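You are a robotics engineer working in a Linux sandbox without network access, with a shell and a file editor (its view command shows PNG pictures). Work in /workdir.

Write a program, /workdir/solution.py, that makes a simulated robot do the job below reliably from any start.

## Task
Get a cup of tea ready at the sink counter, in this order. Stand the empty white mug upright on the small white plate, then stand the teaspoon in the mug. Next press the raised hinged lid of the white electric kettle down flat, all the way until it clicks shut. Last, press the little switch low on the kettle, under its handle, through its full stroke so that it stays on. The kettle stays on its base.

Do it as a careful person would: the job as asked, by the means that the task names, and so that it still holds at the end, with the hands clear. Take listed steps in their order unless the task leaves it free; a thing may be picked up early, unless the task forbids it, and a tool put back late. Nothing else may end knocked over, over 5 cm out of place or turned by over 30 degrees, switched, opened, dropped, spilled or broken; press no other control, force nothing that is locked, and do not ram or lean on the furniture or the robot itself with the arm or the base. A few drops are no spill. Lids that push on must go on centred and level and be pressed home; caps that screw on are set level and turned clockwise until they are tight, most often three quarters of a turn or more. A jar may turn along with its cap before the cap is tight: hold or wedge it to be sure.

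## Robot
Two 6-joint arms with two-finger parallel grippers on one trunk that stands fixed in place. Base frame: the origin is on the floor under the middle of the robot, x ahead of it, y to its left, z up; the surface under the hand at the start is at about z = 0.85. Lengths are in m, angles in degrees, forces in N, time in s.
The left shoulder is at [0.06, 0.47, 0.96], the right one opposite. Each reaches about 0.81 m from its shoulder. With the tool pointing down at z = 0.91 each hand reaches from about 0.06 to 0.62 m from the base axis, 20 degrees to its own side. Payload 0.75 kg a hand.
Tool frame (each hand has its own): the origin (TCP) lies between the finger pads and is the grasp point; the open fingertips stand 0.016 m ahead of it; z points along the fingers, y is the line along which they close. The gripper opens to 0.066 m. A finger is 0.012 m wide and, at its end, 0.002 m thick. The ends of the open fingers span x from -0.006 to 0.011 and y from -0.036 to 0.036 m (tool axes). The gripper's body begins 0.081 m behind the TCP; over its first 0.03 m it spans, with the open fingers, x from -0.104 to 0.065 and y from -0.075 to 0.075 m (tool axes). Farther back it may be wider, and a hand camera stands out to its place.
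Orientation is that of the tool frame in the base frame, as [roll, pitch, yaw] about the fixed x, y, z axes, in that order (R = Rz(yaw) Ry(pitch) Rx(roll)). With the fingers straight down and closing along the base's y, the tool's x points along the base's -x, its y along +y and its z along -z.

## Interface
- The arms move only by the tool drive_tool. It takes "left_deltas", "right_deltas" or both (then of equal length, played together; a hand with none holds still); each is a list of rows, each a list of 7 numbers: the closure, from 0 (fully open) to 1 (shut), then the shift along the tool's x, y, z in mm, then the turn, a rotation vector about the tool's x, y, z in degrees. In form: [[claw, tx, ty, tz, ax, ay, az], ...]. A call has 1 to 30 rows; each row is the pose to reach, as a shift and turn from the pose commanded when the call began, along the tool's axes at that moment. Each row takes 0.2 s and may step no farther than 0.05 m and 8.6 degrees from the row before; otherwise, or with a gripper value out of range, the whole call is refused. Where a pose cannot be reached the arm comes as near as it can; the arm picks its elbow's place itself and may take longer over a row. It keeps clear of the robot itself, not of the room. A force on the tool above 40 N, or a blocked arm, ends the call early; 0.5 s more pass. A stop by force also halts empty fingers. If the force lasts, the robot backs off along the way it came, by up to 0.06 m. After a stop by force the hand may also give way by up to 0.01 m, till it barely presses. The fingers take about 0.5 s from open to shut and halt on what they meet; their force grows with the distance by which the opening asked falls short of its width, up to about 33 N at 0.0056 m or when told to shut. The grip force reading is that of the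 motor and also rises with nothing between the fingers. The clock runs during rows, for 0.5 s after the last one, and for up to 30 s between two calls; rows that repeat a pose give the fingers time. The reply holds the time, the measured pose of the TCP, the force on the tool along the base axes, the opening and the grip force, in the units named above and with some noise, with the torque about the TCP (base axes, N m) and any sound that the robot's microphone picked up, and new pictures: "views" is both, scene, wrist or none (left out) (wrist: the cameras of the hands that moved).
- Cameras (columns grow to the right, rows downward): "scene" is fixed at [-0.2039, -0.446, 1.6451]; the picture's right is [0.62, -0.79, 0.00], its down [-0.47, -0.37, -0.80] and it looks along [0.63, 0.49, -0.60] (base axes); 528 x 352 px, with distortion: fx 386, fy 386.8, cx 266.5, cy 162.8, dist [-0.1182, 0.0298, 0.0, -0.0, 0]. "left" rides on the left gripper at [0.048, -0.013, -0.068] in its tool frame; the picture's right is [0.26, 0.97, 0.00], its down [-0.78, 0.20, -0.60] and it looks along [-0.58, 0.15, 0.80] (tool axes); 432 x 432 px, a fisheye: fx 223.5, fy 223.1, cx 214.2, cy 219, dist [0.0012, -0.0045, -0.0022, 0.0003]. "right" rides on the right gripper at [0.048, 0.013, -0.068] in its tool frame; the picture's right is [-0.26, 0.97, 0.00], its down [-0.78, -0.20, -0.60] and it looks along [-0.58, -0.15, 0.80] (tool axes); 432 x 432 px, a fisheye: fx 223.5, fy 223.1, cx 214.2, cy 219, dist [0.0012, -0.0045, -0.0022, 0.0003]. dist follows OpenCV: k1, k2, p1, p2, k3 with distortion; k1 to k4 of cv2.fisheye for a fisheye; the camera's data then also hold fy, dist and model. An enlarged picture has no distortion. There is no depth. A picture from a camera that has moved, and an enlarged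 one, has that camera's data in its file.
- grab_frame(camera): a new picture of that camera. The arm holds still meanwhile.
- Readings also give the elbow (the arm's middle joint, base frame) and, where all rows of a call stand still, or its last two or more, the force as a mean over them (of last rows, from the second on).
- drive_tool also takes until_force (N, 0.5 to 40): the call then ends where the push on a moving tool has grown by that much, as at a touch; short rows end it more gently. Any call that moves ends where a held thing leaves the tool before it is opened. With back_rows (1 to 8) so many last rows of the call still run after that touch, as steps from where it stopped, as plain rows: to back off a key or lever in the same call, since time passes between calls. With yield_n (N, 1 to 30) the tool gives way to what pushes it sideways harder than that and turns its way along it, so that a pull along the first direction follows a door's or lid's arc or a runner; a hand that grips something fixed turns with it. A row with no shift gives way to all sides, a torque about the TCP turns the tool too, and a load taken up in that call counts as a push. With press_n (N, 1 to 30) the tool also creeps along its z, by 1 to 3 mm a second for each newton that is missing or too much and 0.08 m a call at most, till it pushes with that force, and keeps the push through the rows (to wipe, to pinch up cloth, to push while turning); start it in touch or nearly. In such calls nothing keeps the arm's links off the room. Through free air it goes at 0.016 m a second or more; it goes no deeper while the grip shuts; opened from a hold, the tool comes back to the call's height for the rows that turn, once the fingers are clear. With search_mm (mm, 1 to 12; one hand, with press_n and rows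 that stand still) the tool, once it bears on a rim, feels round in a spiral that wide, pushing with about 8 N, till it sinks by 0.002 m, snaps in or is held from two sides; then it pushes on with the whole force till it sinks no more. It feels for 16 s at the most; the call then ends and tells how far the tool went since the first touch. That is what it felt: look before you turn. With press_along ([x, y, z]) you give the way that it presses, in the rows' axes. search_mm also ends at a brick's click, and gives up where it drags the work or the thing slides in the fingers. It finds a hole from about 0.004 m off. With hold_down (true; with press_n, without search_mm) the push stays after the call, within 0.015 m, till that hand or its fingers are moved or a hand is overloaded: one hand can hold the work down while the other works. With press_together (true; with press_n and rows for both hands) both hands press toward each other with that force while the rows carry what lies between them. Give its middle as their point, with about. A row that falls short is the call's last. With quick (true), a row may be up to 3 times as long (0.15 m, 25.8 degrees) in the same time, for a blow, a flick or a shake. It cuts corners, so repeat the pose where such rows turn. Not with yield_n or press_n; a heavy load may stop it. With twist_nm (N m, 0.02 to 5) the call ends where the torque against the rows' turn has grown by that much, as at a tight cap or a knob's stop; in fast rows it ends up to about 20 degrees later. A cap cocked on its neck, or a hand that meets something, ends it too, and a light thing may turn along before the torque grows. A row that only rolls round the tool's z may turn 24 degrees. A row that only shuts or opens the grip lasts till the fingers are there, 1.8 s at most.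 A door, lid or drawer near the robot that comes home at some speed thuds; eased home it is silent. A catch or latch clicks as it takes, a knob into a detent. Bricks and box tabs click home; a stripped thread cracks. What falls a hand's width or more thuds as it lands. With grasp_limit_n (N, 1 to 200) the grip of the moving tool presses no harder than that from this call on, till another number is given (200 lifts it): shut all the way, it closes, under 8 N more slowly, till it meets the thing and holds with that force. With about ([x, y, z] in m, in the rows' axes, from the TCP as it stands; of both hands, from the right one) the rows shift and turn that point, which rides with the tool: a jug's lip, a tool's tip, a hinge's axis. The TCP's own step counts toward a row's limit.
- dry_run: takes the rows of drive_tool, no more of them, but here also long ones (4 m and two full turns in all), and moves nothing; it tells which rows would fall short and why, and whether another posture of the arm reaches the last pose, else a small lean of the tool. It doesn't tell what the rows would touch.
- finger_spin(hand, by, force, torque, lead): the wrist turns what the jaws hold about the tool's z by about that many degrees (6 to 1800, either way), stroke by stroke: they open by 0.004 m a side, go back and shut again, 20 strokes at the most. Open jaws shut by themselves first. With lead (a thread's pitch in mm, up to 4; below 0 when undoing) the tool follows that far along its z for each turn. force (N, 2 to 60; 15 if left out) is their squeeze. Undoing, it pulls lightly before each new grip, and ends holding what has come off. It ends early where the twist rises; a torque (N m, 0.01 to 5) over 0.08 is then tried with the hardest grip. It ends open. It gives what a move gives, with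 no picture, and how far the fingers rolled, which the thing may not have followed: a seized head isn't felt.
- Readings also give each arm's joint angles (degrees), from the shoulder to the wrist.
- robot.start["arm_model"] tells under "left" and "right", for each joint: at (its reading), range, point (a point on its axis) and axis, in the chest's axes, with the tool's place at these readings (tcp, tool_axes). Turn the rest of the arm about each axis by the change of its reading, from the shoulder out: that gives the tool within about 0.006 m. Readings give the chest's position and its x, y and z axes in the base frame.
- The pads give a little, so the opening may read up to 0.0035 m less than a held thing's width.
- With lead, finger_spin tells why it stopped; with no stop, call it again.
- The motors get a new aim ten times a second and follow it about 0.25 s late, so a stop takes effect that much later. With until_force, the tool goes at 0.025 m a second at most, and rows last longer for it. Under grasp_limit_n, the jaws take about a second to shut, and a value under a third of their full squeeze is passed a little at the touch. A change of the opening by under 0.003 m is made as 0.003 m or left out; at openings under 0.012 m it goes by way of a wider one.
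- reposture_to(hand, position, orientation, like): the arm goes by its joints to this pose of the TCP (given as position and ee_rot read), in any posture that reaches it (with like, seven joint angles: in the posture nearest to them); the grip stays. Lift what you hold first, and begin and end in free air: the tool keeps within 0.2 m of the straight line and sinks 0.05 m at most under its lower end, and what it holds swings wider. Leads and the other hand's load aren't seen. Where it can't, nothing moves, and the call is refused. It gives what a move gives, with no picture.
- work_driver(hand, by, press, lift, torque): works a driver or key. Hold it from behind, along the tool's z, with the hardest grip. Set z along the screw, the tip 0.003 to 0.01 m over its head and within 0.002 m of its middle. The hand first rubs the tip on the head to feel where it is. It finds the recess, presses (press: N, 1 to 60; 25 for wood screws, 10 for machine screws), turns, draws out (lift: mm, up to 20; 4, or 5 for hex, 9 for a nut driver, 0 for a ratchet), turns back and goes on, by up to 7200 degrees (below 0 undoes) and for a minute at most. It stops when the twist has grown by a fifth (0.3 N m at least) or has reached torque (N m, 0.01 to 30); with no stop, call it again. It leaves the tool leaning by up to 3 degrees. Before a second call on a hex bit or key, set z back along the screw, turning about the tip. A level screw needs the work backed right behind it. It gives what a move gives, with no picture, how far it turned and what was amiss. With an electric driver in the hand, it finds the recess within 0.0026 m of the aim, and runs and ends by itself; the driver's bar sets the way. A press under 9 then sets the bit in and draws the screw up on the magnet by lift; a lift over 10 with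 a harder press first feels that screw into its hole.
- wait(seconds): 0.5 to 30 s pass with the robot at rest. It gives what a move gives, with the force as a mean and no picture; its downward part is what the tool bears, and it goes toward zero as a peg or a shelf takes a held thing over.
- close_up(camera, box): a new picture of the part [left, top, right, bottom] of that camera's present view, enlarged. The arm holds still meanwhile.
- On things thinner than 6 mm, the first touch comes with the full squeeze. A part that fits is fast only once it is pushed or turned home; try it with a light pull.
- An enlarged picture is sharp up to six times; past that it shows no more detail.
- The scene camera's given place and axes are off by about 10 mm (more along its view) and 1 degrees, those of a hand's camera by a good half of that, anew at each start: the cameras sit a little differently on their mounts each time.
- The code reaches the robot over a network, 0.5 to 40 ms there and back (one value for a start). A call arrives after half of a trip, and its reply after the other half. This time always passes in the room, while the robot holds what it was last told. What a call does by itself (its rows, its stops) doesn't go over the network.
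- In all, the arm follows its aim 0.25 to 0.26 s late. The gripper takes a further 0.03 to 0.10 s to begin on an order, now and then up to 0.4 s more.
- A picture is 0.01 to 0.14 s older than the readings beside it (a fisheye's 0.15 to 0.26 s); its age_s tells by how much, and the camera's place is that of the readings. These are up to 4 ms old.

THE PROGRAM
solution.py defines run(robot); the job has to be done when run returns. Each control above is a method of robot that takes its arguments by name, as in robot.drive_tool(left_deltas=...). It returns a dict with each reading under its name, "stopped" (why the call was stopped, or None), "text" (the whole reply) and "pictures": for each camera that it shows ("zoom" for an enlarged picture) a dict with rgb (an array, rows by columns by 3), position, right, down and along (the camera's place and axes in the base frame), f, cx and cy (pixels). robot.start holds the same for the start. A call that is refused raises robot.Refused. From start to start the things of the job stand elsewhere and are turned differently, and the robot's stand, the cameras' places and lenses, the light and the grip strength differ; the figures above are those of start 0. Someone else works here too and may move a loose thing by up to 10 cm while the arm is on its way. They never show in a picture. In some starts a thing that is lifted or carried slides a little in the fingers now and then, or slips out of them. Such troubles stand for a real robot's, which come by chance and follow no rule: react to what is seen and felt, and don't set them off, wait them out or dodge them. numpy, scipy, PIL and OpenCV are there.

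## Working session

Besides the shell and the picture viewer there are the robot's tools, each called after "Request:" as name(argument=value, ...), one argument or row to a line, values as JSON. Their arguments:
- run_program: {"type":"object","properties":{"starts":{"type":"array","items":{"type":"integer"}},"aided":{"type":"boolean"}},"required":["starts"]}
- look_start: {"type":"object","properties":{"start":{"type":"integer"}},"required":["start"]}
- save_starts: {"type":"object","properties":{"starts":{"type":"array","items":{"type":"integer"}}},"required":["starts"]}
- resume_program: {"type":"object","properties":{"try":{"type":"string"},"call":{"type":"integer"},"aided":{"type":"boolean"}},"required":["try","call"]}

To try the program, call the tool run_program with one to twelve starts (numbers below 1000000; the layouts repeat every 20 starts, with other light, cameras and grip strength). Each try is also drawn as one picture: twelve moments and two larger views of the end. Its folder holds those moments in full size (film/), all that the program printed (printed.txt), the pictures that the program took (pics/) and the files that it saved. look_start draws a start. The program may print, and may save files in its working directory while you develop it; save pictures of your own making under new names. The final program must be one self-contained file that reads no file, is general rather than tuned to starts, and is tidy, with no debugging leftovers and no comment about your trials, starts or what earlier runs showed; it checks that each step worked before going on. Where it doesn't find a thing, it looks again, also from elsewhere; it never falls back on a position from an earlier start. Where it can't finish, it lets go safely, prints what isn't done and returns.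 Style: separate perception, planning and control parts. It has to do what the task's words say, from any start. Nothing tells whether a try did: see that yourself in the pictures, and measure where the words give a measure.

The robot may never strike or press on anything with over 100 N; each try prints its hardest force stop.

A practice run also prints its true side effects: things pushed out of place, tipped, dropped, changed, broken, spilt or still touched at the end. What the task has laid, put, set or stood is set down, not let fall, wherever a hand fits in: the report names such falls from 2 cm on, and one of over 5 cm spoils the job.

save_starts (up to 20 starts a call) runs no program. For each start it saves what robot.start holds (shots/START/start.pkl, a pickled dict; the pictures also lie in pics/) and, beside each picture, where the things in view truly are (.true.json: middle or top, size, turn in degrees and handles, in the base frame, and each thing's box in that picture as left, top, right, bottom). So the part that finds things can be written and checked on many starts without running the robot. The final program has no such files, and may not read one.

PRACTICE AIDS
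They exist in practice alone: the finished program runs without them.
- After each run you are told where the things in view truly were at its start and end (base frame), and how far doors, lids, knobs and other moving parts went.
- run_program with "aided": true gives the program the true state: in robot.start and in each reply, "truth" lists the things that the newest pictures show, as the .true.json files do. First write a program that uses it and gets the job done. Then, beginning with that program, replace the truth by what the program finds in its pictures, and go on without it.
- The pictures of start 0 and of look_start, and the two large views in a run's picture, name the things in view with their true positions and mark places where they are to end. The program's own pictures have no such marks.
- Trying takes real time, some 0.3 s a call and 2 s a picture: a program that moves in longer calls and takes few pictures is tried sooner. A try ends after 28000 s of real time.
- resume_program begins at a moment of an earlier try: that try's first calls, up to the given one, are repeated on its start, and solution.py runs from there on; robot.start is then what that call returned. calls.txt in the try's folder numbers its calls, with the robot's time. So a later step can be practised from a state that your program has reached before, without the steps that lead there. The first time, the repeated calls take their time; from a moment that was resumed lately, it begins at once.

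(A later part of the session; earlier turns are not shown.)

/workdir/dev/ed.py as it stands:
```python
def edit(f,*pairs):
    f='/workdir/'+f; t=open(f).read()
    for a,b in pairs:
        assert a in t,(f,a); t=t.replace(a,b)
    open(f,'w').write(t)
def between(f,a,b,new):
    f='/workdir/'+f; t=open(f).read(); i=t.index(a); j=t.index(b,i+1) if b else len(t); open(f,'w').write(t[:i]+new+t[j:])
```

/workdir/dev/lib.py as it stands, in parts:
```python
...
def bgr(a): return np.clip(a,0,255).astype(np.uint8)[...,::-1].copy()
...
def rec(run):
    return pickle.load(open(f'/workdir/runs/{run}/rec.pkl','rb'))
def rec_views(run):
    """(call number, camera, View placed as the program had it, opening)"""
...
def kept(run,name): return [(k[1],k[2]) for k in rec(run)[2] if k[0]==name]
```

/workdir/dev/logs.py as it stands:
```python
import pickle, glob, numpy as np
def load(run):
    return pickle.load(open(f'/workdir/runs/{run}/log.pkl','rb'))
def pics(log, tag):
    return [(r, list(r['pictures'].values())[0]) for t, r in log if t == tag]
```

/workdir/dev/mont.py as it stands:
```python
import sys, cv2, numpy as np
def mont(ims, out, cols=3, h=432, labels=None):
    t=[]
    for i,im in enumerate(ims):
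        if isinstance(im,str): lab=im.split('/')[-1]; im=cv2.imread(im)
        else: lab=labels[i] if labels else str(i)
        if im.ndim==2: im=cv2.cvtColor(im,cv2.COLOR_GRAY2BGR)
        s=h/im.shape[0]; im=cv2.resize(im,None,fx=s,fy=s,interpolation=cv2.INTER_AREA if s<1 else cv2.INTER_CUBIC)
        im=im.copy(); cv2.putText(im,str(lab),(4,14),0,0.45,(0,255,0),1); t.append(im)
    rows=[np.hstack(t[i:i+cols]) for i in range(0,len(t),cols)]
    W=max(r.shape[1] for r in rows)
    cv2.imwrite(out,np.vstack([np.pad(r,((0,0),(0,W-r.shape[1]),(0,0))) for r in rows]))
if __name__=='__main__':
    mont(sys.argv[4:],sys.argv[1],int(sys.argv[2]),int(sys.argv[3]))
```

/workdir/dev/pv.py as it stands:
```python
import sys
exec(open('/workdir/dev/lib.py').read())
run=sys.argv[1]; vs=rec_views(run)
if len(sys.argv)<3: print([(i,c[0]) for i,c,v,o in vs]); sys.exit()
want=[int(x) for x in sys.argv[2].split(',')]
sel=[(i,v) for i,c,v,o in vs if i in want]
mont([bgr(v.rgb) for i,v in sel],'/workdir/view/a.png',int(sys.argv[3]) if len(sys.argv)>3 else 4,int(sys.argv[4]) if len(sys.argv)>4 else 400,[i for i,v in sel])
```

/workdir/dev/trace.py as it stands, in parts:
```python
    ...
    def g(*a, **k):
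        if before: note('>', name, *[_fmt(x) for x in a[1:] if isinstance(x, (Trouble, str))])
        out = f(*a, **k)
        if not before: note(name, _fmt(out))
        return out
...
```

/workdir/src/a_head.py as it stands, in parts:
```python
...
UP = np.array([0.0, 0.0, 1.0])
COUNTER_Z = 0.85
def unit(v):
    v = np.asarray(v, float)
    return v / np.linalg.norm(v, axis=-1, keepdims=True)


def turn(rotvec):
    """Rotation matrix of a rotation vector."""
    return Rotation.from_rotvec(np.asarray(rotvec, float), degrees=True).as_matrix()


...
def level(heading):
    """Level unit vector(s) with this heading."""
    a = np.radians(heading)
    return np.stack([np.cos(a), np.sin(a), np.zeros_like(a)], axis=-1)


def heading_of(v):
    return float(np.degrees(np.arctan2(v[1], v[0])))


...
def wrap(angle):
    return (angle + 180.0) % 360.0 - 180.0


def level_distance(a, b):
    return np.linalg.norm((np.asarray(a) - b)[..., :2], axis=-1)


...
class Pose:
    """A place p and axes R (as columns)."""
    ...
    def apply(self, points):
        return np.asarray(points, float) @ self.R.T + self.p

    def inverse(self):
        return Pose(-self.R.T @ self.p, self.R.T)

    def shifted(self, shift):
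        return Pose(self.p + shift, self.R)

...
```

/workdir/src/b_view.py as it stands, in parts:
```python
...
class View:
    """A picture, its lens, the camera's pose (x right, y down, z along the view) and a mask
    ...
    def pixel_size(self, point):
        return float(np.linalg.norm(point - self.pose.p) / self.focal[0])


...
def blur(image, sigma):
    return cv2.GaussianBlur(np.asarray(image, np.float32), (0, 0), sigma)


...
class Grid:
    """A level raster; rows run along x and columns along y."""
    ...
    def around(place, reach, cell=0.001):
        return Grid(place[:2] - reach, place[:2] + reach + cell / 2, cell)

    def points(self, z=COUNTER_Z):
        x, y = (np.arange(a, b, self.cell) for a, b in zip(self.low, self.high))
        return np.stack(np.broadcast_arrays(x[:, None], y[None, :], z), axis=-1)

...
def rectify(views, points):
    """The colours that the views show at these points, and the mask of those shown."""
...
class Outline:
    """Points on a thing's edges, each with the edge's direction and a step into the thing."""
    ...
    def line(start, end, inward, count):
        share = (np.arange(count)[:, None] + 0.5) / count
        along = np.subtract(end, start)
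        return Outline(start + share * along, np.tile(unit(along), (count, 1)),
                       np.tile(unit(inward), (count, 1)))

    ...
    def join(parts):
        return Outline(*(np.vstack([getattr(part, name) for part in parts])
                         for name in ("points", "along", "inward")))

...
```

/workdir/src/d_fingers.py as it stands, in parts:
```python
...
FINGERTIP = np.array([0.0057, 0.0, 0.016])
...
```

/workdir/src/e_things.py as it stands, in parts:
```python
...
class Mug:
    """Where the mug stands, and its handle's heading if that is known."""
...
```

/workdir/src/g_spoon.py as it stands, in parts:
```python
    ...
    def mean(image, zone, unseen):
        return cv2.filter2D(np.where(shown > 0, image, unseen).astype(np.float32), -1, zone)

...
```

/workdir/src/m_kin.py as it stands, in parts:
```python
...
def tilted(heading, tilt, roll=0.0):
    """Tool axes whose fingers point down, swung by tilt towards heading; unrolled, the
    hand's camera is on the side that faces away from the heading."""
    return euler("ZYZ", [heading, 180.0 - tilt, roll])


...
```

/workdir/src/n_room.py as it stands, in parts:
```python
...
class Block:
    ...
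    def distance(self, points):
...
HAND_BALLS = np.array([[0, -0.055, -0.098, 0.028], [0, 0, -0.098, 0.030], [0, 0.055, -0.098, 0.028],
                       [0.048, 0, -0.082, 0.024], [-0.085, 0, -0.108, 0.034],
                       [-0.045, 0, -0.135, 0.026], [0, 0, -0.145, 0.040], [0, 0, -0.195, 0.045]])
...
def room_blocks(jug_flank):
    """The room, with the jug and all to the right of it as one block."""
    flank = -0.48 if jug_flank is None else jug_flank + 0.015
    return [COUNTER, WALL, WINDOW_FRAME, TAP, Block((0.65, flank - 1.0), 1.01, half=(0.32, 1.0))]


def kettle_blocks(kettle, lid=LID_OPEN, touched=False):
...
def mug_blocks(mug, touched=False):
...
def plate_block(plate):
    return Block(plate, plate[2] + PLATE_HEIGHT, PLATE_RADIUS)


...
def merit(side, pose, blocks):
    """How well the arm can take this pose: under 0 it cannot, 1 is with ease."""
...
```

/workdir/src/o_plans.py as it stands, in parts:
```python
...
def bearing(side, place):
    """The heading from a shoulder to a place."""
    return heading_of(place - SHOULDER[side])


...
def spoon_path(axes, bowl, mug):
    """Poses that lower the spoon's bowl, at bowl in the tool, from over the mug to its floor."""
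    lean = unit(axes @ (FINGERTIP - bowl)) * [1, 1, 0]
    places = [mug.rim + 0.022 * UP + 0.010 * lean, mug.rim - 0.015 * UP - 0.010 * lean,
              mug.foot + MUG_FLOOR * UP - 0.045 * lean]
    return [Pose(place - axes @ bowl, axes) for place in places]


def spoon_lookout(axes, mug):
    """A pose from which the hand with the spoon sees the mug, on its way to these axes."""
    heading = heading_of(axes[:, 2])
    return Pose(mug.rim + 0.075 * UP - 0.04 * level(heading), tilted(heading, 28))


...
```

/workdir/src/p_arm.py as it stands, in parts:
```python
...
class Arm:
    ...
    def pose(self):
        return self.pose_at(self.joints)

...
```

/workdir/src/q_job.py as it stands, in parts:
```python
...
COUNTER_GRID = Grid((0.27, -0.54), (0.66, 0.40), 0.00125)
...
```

```bash
cd /workdir && rm -f view/a.png; cat > dev/slips.py <<'EOF'
exec(open('/workdir/dev/lib.py').read())
for run in sys.argv[1:]:
    s,log,k=rec(run); g=None
    for i,(n,kw,r) in enumerate(log,1):
        if 'grasp_limit_n' in kw: side='left' if 'left_deltas' in kw else 'right'; g=(i,r['time'],np.array(r[side+'_position']))
        if r.get('stopped') and 'left the tool' in r['stopped']:
            print(run,i,side,'after %.1f s'%(r['time']-g[1]),'moved',np.round(1000*(r[side+'_position']-g[2])),r['stopped'][:18],r.get('heard'),[ (t['name'],t['centre'],t['yaw'],t.get('tilt')) for t in r.get('truth') or [] if t['name'] in('teaspoon','white mug')])
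EOF
python dev/slips.py 010_start10 010_start15; python dev/pv.py 010_start10 255,274,282,289 4 430; grep -E "find_mug|find_spoon|sight" runs/010_start1/notes.txt | sed -n '18,30p' | cut -c1-130;  grep -E "find_mug|find_spoon|recover" runs/010_start15/notes.txt | tail -12 | cut -c1-130
```

```text
010_start10 59 left after 6.5 s moved [-32. -37.  39.] stopped in row 7 ( None [('white mug', [0.519, 0.19, 0.889], 28.0, 0), ('teaspoon', [0.493, -0.265, 0.853], -158.0, 0)]
010_start10 257 right after 6.2 s moved [-41. -10.  92.] stopped in row 3 ( None [('white mug', [0.375, -0.148, 0.894], -13.0, 0), ('teaspoon', [0.493, -0.198, 0.853], -177.0, 0)]
010_start15 175 right after 2.3 s moved [-3. -1. 20.] stopped in row 6 ( None [('white mug', [0.355, -0.189, 0.895], -87.0, 2), ('teaspoon', [0.501, -0.315, 0.853], 138.0, 0)]
[87]   sight r 237 [0, 0, 0, 0, 0, 0] tip [465, -318, 890] open 65.9
[93]   sight r 109 [0, 0, 0, 0, 0, 0] tip [464, -318, 858] open 34.0
[101]   sight r 105 [0, 0, 0, 0, 0, 0] tip [461, -320, 870] open 11.8
[112] find_mug Mug[357.4, -97.6, 856.0] None
[113] find_spoon P[438.1, -330.9, 850.0]h-153z[0.0, 0.0, 1.0]
[120]   sight r 343 [1, 1, 1, 0, 0, 0] tip [465, -316, 932] open 65.7
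[120] find_spoon P[438.0, -330.9, 850.0]h-153z[0.0, 0.0, 1.0]
[128]   sight r 239 [0, 0, 0, 0, 0, 0] tip [467, -316, 891] open 65.7
[133]   sight r 108 [0, 0, 0, 0, 0, 0] tip [467, -315, 857] open 33.8
[141]   sight r 103 [1, 0, 1, 0, 0, 0] tip [465, -317, 870] open 11.8
[152] find_mug Mug[357.4, -97.6, 856.0] None
[153] find_spoon P[440.9, -330.2, 850.0]h-155z[0.0, 0.0, 1.0]
[160]   sight r 333 [1, 0, 1, 0, 0, 0] tip [468, -315, 934] open 65.7
[184] find_spoon P[500.3, -314.7, 850.0]h139z[0.0, 0.0, 1.0]
[191] find_spoon P[500.6, -313.4, 850.0]h139z[0.0, 0.0, 1.0]
[213] > recover the mug is out of the spoon's reach
[224] find_mug Mug[353.9, -170.7, 856.0] None
[225] find_spoon P[499.2, -315.1, 850.0]h139z[0.0, 0.0, 1.0]
[232] find_spoon P[500.0, -314.0, 850.0]h138z[0.0, 0.0, 1.0]
[254] > recover the mug is out of the spoon's reach
[265] find_mug Mug[353.9, -170.7, 856.0] None
[266] find_spoon P[501.9, -314.0, 850.0]h138z[0.0, 0.0, 1.0]
[273] find_spoon P[502.4, -312.8, 850.0]h138z[0.0, 0.0, 1.0]
[298] > recover the mug is out of the spoon's reach
[309] find_mug Mug[353.9, -170.7, 856.0] None
```

View /workdir/view/a.png

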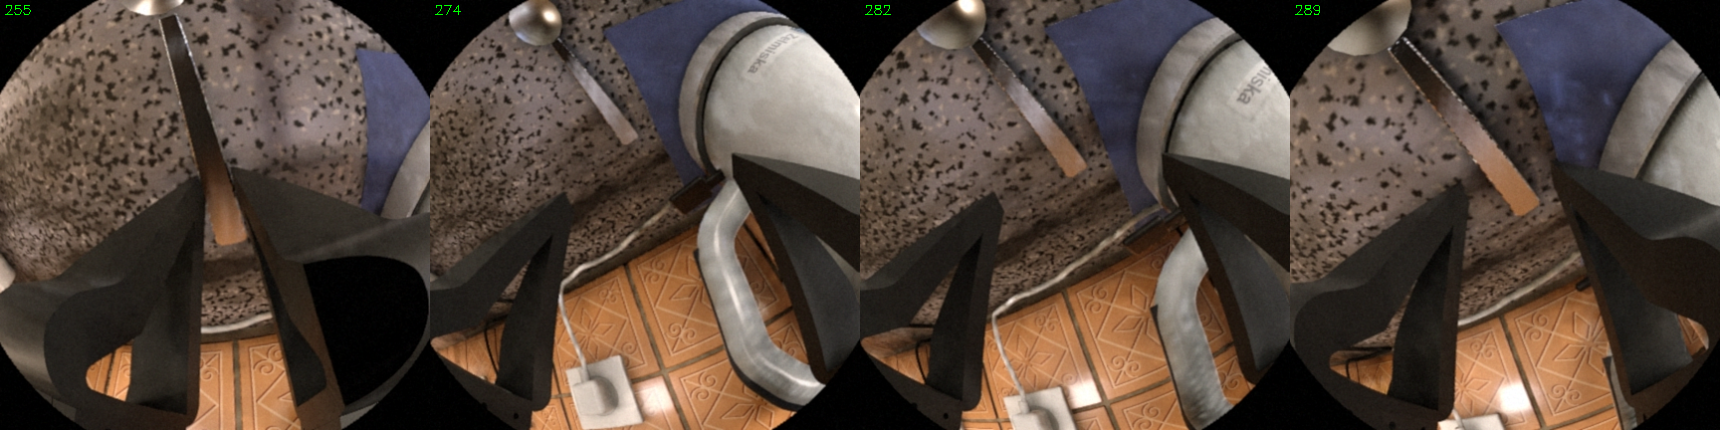

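```bash
cd /workdir && cat > dev/t24.py <<'EOF'
exec(open('/workdir/dev/lib.py').read())
run='010_start10'; V={i:v for i,c,v,o in rec_views(run)}; M={k[1][0]:Pose(*k[1][1]) for k in kept(run,'mount')}['right']
import re
print([l for l in open(f'/workdir/runs/{run}/notes.txt') if 'find_kettle' in l])
K=Pose(np.array([.578,-.076,.85]),turn([0,0,-80]))
T=V[289].pose@M.inverse(); T=T.shifted(-.003*UP); print(T.p,T.R)
for b in kettle_blocks(K): print(np.round(1000*(b.distance(T.apply(HAND_BALLS[:,:3]))-HAND_BALLS[:,3])))
s,log,k=rec(run)
for i in range(286,297):
    r=log[i][2]; print(i+1,r.get('right_wrist_force'),r.get('right_wrist_torque'),r.get('right_position'))
# planner
for n,foot,pick in ((1,[.3574,-.0976,.856],None),):
  for h in (None,300.):
    mug=Mug(np.array(foot),h); B=room_blocks(-.555)+kettle_blocks(K)+[plate_block(mug.foot*[1,1,0]+.85*UP)]+mug_blocks(mug,True); bowl=FINGERTIP+[.095,0,-.003]
    for sw in range(-70,71,20):
        a=tilted(bearing('right',mug.foot)+sw,70); print(h,sw,[round(merit('right',p,B),2) for p in spoon_path(a,bowl,mug)],round(merit('right',spoon_lookout(a,mug),B),2))
EOF
python dev/t24.py
```

```text
['[24] find_kettle P[575.5, -75.4, 850.0]h-79z[0.0, 0.0, 1.0]\n']
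[ 0.52  -0.203  0.872] [[-0.93   0.172  0.325]
 [ 0.241  0.953  0.185]
 [-0.278  0.251 -0.927]]
[112.  60.  14.  79.  57.  75.  72. 103.]
[123.  70.  24.  89.  64.  77.  76.  88.]
[96. 59. 45. 99. 11. 46. 67. 80.]
[250. 193. 141. 211. 192. 199. 190. 199.]
[188. 135.  88. 152. 131. 144. 141. 152.]
[144.  99.  67. 141.  60.  69.  75.  76.]
287 [12.0, 7.0, -2.4] [0.24, -0.28, -0.01] [0.5241, -0.1956, 0.8767]
288 [11.1, 7.1, -3.0] [0.22, -0.27, -0.01] [0.5239, -0.1958, 0.8767]
289 None None None
290 [5.9, 4.1, 13.8] [-0.44, 0.65, -0.1] [0.5235, -0.1963, 0.8741]
291 [2.6, 2.2, 17.0] [-0.57, 0.77, -0.06] [0.5236, -0.1962, 0.8741]
292 [-12.6, -7.2, 12.2] [-0.16, -0.09, 0.0] [0.5235, -0.1965, 0.8741]
293 [-3.7, -4.9, 11.8] [-0.17, 0.38, 0.04] [0.5257, -0.1985, 0.8737]
294 [3.5, 0.2, -7.6] [0.24, -0.29, 0.01] [0.5192, -0.1943, 0.8836]
295 [4.5, 1.8, -8.6] [0.23, -0.25, 0.02] [0.5191, -0.1944, 0.884]
296 None None None
297 [11.3, 7.3, -4.2] [0.28, -0.22, -0.04] [0.496, -0.2084, 0.9499]
None -70 [1.0, 1.0, np.float64(-0.37)] 1.0
None -50 [1.0, 1.0, np.float64(-0.37)] 1.0
None -30 [1.0, 1.0, np.float64(-0.37)] 1.0
None -10 [0.05, 0.36, np.float64(-0.37)] 1.0
None 10 [0.05, 0.36, np.float64(-0.37)] 1.0
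None 30 [1.0, 1.0, np.float64(-0.37)] 1.0
None 50 [1.0, 1.0, np.float64(-0.37)] 1.0
None 70 [1.0, 1.0, np.float64(-0.37)] 1.0
300.0 -70 [1.0, 1.0, np.float64(0.8)] 1.0
300.0 -50 [1.0, 1.0, np.float64(0.8)] 1.0
300.0 -30 [1.0, 1.0, np.float64(0.8)] 1.0
300.0 -10 [0.05, 0.36, 0.78] 1.0
300.0 10 [0.05, 0.36, 0.78] 1.0
300.0 30 [1.0, 1.0, np.float64(0.51)] 1.0
300.0 50 [1.0, 1.0, np.float64(-0.14)] 1.0
300.0 70 [1.0, 1.0, np.float64(-0.36)] 1.0
```

```bash
cd /workdir && rm -f view/a.png; cat > dev/spd.py <<'EOF'
# builds the spoon data set: (tag, kind, views, pose)
exec(open('/workdir/dev/lib.py').read())
import os
D=[]
for run in sys.argv[1:]:
    vs=rec_views(run); sp=kept(run,'spoon'); s,log,keeps=rec(run); seen=[]
    for call,(P,) in sp:
        P=Pose(*P); before=[x for x in vs if x[0]<=call]
        if before[-1][1]=='scene':
            tiles=[v for i,c,v,o in before if c=='scene'][-3:]; kind='scene'
            if len(seen)==0: tiles=[v for i,c,v,o in vs if c=='scene'][:3]
            elif level_distance(P.p,seen[-1].p)<.02: continue
            else:
                k=[j for j,x in enumerate(before) if x[1]=='scene' and before[j-1][1]=='scene' and before[j-2][1]=='scene' and before[j-3][1]!='scene'][-1]; tiles=[x[2] for x in before[k-2:k+1]]
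            seen.append(P)
        else:
            if sum(d[0]==run and d[1]=='hand' for d in D)>=len(seen): continue
            tiles=[before[-1][2]]; kind='hand'
        D.append((run,kind,[(v.rgb.astype(np.uint8),v.pose.p,v.pose.R,v.focal,v.centre,v.model,v.dist,None if v.hidden is None else v.hidden.astype(np.uint8)) for v in tiles],(P.p,P.R)))
old=pickle.load(open('/workdir/dev/spoons.pkl','rb')) if os.path.exists('/workdir/dev/spoons.pkl') else []
D=[d for d in old if d[0] not in sys.argv[1:]]+D
pickle.dump(D,open('/workdir/dev/spoons.pkl','wb')); print(len(D))
EOF
cat >> dev/lib.py <<'EOF'
def spoons():
    return [(r,k,[View(v[0].astype(np.float32),Pose(v[1],v[2]),v[3],v[4],v[5],v[6],None if v[7] is None else v[7].astype(np.float32)) for v in vs],Pose(*P)) for r,k,vs,P in pickle.load(open('/workdir/dev/spoons.pkl','rb'))]
EOF
python dev/spd.py 009_start0 009_start5 008_start2 010_start{1,3,4,7,8,10,15,19}; python - <<'EOF'
exec(open('/workdir/dev/lib.py').read())
ims=[];L=[]
for r,k,vs,P in spoons():
    g=Grid((-.035,-.085),(.035,.085),.0004).points(0.003)[...,[1,0,2]]
    ims.append(bgr(rectify(vs,P.apply(g))[0])); L.append(r[9:]+k[0])
mont(ims,'/workdir/view/a.png',4,175,L)
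print([v.rgb.shape for v in spoons()[0][2]],[round(1000*v.pixel_size(np.array([.45,-.3,.85])),2) for v in spoons()[0][2]])
EOF
```

```text
24
[(354, 528, 3), (354, 528, 3), (354, 528, 3)] [1.16, 0.94, 0.75]
```

View /workdir/view/a.png

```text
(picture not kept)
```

```bash
cd /workdir && cat > /tmp/e.py <<'EOF'
exec(open('/workdir/dev/ed.py').read())
between('src/g_spoon.py','SPOON_LENGTH =','def find_jug_flank','''SPOON_LENGTH = 0.125
SPOON_HANDLE = ([-0.0625, 0.026], [0.0064, 0.0026])
SPOON_OVAL = (0.0445, 0.018, 0.0122)
SPOON_CELL = 0.00125


def spoon_handle_edges():
    (end, neck), (wide, narrow) = SPOON_HANDLE
    parts = [Outline.line(np.array([end, s * wide, 0.002]), [neck, s * narrow, 0.004],
                          [0, -s, 0], 28) for s in (1, -1)]
    return Outline.join(parts + [Outline.line(np.array([end, -wide, 0.002]), [end, wide, 0.002],
                                              [1, 0, 0], 4)])


def spoon_bowl_edges():
    middle, long, short = SPOON_OVAL
    out = level(np.linspace(-160, 160, 36))
    return Outline(out * [long, short, 0] + [middle, 0, 0.005],
                   unit(np.cross(UP, out) * [long, short, 0]), -out)


def spoon_edges(_eye):
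    return Outline.join([spoon_handle_edges(), spoon_bowl_edges()])


def spoon_kernels(heading):
    """Kernels for a spoon with this heading: two each for the run of the handle's and of the
    bowl's edge, and averaging ones for the handle, its surroundings, the bowl and its."""
    half = int(0.08 / SPOON_CELL)
    i, j = SPOON_CELL * np.mgrid[-half:half + 1, -half:half + 1]
    cos, sin, _ = level(heading)
    x, y = cos * i + sin * j, cos * j - sin * i
    beside = np.abs(y) - np.interp(x, *SPOON_HANDLE)
    along = (x > -0.061) & (x < 0.024)
    middle, long, short = SPOON_OVAL
    oval = np.hypot((x - middle) / long, y / short)
    edges = [(along * np.exp(-(beside / 0.001)**2), np.pi / 2),
             (np.exp(-((oval - 1) / 0.08)**2), np.arctan2(y / short**2, (x - middle) / long**2))]
    kernels = [band / band.sum() * wave(2 * (normal + np.radians(heading)))
               for band, normal in edges for wave in (np.cos, np.sin)]
    zones = [along & (beside < -0.001), along & (np.abs(beside - 0.007) < 0.0045),
             oval < 0.85, (oval > 1.2) & (oval < 1.9) & (x > 0.03)]
    return [np.float32(kernel) for kernel in kernels + [zone / zone.sum() for zone in zones]]


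def spoon_cues(views, grid):
    """For each heading, maps of how well the handle's and the bowl's edges run as a spoon's
    would, and of how much smoother than the speckle round them they are."""
    colours, shown = rectify(views, grid.points(COUNTER_Z + 0.003))
    shown = cv2.erode(shown.astype(np.uint8), np.ones((5, 5))) > 0
    colours = blur(np.log(colours + 15), 0.6)
    dx, dy = np.gradient(colours, axis=(0, 1))
    xx, yy, xy = ((a * b).mean(axis=2) for a, b in ((dx, dx), (dy, dy), (dx, dy)))
    runs = [shown * part / (xx + yy + 0.025**2) for part in (xx - yy, 2 * xy)]
    grey = colours.mean(axis=2)
    disc = cv2.getStructuringElement(cv2.MORPH_ELLIPSE, (5, 5))
    spots = np.where(shown, np.minimum(cv2.morphologyEx(grey, cv2.MORPH_BLACKHAT, disc), 0.15), 0.03)

    def under(image, kernel):
        return cv2.filter2D(np.float32(image), -1, kernel, borderType=cv2.BORDER_CONSTANT)

    for heading in range(0, 360, 4):
        kernels = spoon_kernels(heading)
        cos, sin, _ = level(heading)
        rough = np.where(shown, np.minimum(np.abs(cos * dx + sin * dy).mean(axis=2), 0.06), 0.03)
        edges = [under(runs[0], a) + under(runs[1], b) for a, b in (kernels[:2], kernels[2:4])]
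        smooth = [1 - (under(image, inside) + 0.003) / (under(image, outside) + 0.003)
                  for image, (inside, outside) in ((rough, kernels[4:6]), (spots, kernels[6:]))]
        yield heading, edges + smooth


''')
EOF
python /tmp/e.py; cat > dev/t25.py <<'EOF'
exec(open('/workdir/dev/lib.py').read())
R=[]
for r,k,vs,P in spoons():
    t0=time.time(); g=COUNTER_GRID if k=='scene' else Grid.around(P.p,0.2,SPOON_CELL); pts=g.points()
    near=level_distance(pts,P.p)<0.004; far=level_distance(pts,P.p)>0.015; T=[];F=[]
    for h,c in spoon_cues(vs,g):
        c=np.stack(c,-1); s=c@[1,1,.5,.5]; dh=abs(wrap(h-heading_of(P.R[:,0])))
        if dh<5: m=np.where(near,s,-9); i=np.unravel_index(m.argmax(),m.shape); T.append((s[i],c[i]))
        for w in ([1,1,.5,.5],[1,1,0,0],[1,1,1,.3]):
            m=np.where(far|(dh>15),c@w,-9); i=np.unravel_index(m.argmax(),m.shape); F.append((s[i],c[i],pts[i][:2],h))
    t=max(T,key=lambda x:x[0]); f=max(F,key=lambda x:x[0]); R.append((r,k,t[1],np.array([x[1] for x in F])))
    print(r[4:],k[0],'%.2f'%t[0],t[1].round(2),'| %.2f'%f[0],f[1].round(2),f[2],f[3],'%.1fs'%(time.time()-t0))
pickle.dump(R,open('/tmp/R.pkl','wb'))
EOF
python dev/t25.py
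```

```text
start0 s 1.27 [0.42 0.48 0.33 0.41] | 1.42 [ 0.64  0.35 -0.03  0.89] [ 0.489 -0.478] 0 8.1s
start0 h 1.20 [0.74 0.11 0.63 0.06] | 1.50 [0.6  0.28 0.5  0.73] [ 0.299 -0.442] 84 3.5s
start5 s 1.96 [0.85 0.43 0.78 0.58] | 1.60 [0.81 0.32 0.05 0.9 ] [ 0.476 -0.429] 0 8.0s
start5 h 1.53 [0.61 0.46 0.42 0.5 ] | 1.51 [0.5  0.38 0.46 0.82] [ 0.303 -0.265] 272 3.0s
start2 s 1.38 [0.62 0.29 0.51 0.43] | 1.53 [0.65 0.24 0.43 0.86] [ 0.294 -0.241] 92 7.4s
start2 h 1.20 [0.48 0.36 0.58 0.16] | 1.24 [ 0.47  0.35 -0.04  0.87] [ 0.471 -0.538] 8 3.1s
start1 s 1.41 [0.55 0.41 0.63 0.27] | 1.49 [0.58 0.3  0.46 0.76] [0.62  0.106] 52 7.1s
start1 h 1.77 [0.7  0.58 0.52 0.45] | 1.23 [ 0.41  0.38 -0.01  0.9 ] [ 0.503 -0.489] 4 2.9s
start3 s 1.86 [0.93 0.43 0.73 0.27] | 1.60 [0.68 0.37 0.39 0.72] [0.624 0.134] 56 6.9s
start3 h 1.59 [0.48 0.62 0.43 0.54] | 1.26 [0.4  0.44 0.02 0.82] [ 0.305 -0.397] 84 2.8s
start4 s 1.72 [0.67 0.46 0.57 0.61] | 1.38 [0.52 0.24 0.38 0.84] [ 0.501 -0.035] 72 6.7s
start4 h 1.54 [0.64 0.39 0.5  0.51] | 1.61 [0.78 0.17 0.52 0.81] [ 0.66  -0.252] 288 2.8s
start7 s 1.67 [0.8  0.45 0.54 0.31] | 1.56 [0.71 0.15 0.73 0.68] [0.294 0.069] 272 6.5s
start7 h 1.22 [0.49 0.45 0.32 0.24] | 1.55 [0.72 0.16 0.46 0.85] [ 0.658 -0.203] 288 2.8s
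start8 s 1.67 [0.92 0.16 0.78 0.41] | 1.51 [0.79 0.12 0.47 0.72] [0.6   0.036] 36 6.6s
start8 h 1.33 [0.65 0.47 0.09 0.33] | 1.25 [0.27 0.31 0.45 0.89] [ 0.304 -0.107] 336 2.7s
start10 s 1.84 [0.79 0.49 0.66 0.46] | 1.40 [0.62 0.23 0.25 0.84] [ 0.289 -0.193] 92 6.5s
start10 h 1.18 [0.52 0.35 0.14 0.48] | 1.27 [0.6  0.31 0.32 0.41] [ 0.655 -0.276] 280 2.8s
start10 s 1.83 [0.78 0.54 0.6  0.41] | 1.45 [ 0.65  0.37 -0.02  0.88] [ 0.482 -0.481] 0 6.8s
start10 h 1.22 [ 0.81  0.24  0.37 -0.01] | 1.09 [0.56 0.11 0.25 0.6 ] [ 0.531 -0.14 ] 164 2.8s
start15 s 1.61 [0.69 0.48 0.47 0.41] | 1.59 [0.67 0.23 0.57 0.81] [ 0.295 -0.24 ] 92 6.9s
start15 h 1.67 [0.83 0.41 0.7  0.16] | 1.34 [0.84 0.18 0.05 0.58] [ 0.686 -0.441] 96 2.9s
start19 s 1.71 [0.87 0.23 0.69 0.53] | 1.41 [0.66 0.23 0.31 0.72] [ 0.296 -0.223] 88 6.9s
start19 h 1.79 [0.76 0.63 0.33 0.46] | 1.55 [0.71 0.14 0.54 0.88] [ 0.297 -0.245] 92 2.9s
```

```bash
cd /workdir && ls -la . src dev runs | head -100 && wc -l src/*.py
```

```text
.:
total 132
drwxr-xr-x 10 agent agent  4096 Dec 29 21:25 .
drwxr-xr-x 22 root  root   4096 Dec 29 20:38 ..
drwxr-xr-x  2 agent agent  4096 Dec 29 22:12 __pycache__
drwxr-xr-x  2 agent agent  4096 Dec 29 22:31 dev
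drwxr-xr-x  2 agent agent  4096 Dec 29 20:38 pics
drwxr-xr-x 26 agent agent  4096 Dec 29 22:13 runs
drwxr-xr-x 22 agent agent  4096 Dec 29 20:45 shots
-rw-r--r--  1 agent agent 89303 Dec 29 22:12 solution.py
drwxr-xr-x  2 agent agent  4096 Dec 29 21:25 src
drwxr-xr-x  3 agent agent  4096 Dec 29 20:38 start0
drwxr-xr-x  2 agent agent  4096 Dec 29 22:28 view

dev:
total 28668
drwxr-xr-x  2 agent agent     4096 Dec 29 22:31 .
drwxr-xr-x 10 agent agent     4096 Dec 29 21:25 ..
-rw-r--r--  1 agent agent      956 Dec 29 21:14 K.pkl
-rw-r--r--  1 agent agent     1386 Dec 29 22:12 aid.py
-rw-r--r--  1 agent agent     4597 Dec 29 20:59 base.py
-rw-r--r--  1 agent agent     1764 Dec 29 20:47 e1.py
-rw-r--r--  1 agent agent     2222 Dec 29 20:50 e2.py
-rw-r--r--  1 agent agent     1668 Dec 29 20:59 e3.py
-rw-r--r--  1 agent agent     1961 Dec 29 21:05 e4.py
-rw-r--r--  1 agent agent     2699 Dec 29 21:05 e4b.py
-rw-r--r--  1 agent agent      298 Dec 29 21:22 ed.py
-rw-r--r--  1 agent agent     3023 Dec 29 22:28 lib.py
-rw-r--r--  1 agent agent      212 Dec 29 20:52 logs.py
-rwxr-xr-x  1 agent agent      168 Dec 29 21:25 mk.sh
-rw-r--r--  1 agent agent      787 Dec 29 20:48 mont.py
-rw-r--r--  1 agent agent      407 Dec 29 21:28 pv.py
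-rw-r--r--  1 agent agent     1010 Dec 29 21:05 rec.py
-rw-r--r--  1 agent agent      594 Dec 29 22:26 slips.py
-rw-r--r--  1 agent agent     1331 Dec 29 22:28 spd.py
-rw-r--r--  1 agent agent 29164289 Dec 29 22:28 spoons.pkl
-rw-r--r--  1 agent agent      812 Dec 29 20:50 t1.py
-rw-r--r--  1 agent agent     1267 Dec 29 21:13 t10.py
-rw-r--r--  1 agent agent     3973 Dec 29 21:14 t11.py
-rw-r--r--  1 agent agent     1311 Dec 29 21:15 t12.py
-rw-r--r--  1 agent agent      907 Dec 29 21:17 t13.py
-rw-r--r--  1 agent agent     1736 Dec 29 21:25 t14.py
-rw-r--r--  1 agent agent      489 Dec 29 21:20 t15.py
-rw-r--r--  1 agent agent      354 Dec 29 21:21 t16.py
-rw-r--r--  1 agent agent      505 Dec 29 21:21 t17.py
-rw-r--r--  1 agent agent     1432 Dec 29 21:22 t18.py
-rw-r--r--  1 agent agent     1284 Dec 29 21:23 t19.py
-rw-r--r--  1 agent agent      819 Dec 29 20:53 t2.py
-rw-r--r--  1 agent agent     1778 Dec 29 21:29 t20.py
-rw-r--r--  1 agent agent      537 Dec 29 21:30 t21.py
-rw-r--r--  1 agent agent     1458 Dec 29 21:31 t22.py
-rw-r--r--  1 agent agent     1279 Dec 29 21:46 t23.py
-rw-r--r--  1 agent agent     1073 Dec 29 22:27 t24.py
-rw-r--r--  1 agent agent      905 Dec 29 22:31 t25.py
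-rw-r--r--  1 agent agent     4074 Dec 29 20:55 t3.py
-rw-r--r--  1 agent agent      559 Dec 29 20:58 t4.py
-rw-r--r--  1 agent agent      702 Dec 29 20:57 t5.py
-rw-r--r--  1 agent agent      975 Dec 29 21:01 t6.py
-rw-r--r--  1 agent agent     1717 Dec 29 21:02 t7.py
-rw-r--r--  1 agent agent      744 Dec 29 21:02 t8.py
-rw-r--r--  1 agent agent      988 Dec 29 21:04 t9.py
-rw-r--r--  1 agent agent     3882 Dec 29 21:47 trace.py

runs:
total 104
drwxr-xr-x 26 agent agent 4096 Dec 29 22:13 .
drwxr-xr-x 10 agent agent 4096 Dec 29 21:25 ..
drwxr-xr-x  4 agent agent 4096 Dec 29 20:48 002_start0
drwxr-xr-x  4 agent agent 4096 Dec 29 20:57 003_start0
drwxr-xr-x  4 agent agent 4096 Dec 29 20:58 003_start11
drwxr-xr-x  4 agent agent 4096 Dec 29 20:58 003_start13
drwxr-xr-x  4 agent agent 4096 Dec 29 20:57 003_start6
drwxr-xr-x  4 agent agent 4096 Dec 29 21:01 004_start13
drwxr-xr-x  4 agent agent 4096 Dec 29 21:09 005_start0
drwxr-xr-x  4 agent agent 4096 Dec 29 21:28 006_start0
drwxr-xr-x  4 agent agent 4096 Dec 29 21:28 006_start5
drwxr-xr-x  4 agent agent 4096 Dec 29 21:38 007_start0
drwxr-xr-x  4 agent agent 4096 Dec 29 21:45 007_start5
drwxr-xr-x  4 agent agent 4096 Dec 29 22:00 008_start0
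drwxr-xr-x  4 agent agent 4096 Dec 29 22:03 008_start2
drwxr-xr-x  4 agent agent 4096 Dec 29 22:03 008_start5
drwxr-xr-x  4 agent agent 4096 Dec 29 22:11 009_start0
drwxr-xr-x  4 agent agent 4096 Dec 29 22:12 009_start5
drwxr-xr-x  4 agent agent 4096 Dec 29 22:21 010_start1
drwxr-xr-x  4 agent agent 4096 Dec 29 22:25 010_start10
drwxr-xr-x  4 agent agent 4096 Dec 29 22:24 010_start15
drwxr-xr-x  4 agent agent 4096 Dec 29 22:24 010_start19
drwxr-xr-x  4 agent agent 4096 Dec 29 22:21 010_start3
drwxr-xr-x  4 agent agent 4096 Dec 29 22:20 010_start4
drwxr-xr-x  4 agent agent 4096 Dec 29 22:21 010_start7
drwxr-xr-x  4 agent agent 4096 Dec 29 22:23 010_start8

src:
total 112
drwxr-xr-x  2 agent agent  4096 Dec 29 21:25 .
drwxr-xr-x 10 agent agent  4096 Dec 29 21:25 ..
-rw-r--r--  1 agent agent  2830 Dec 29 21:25 a_head.py
-rw-r--r--  1 agent agent 11952 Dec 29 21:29 b_view.py
-rw-r--r--  1 agent agent  5205 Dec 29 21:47 c_map.py
   98 src/a_head.py
  282 src/b_view.py
  109 src/c_map.py
   69 src/d_fingers.py
  132 src/e_things.py
  125 src/f_kettle.py
   84 src/g_spoon.py
   42 src/k_scene.py
   59 src/m_kin.py
  119 src/n_room.py
  224 src/o_plans.py
  194 src/p_arm.py
  398 src/q_job.py
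 1935 total
```

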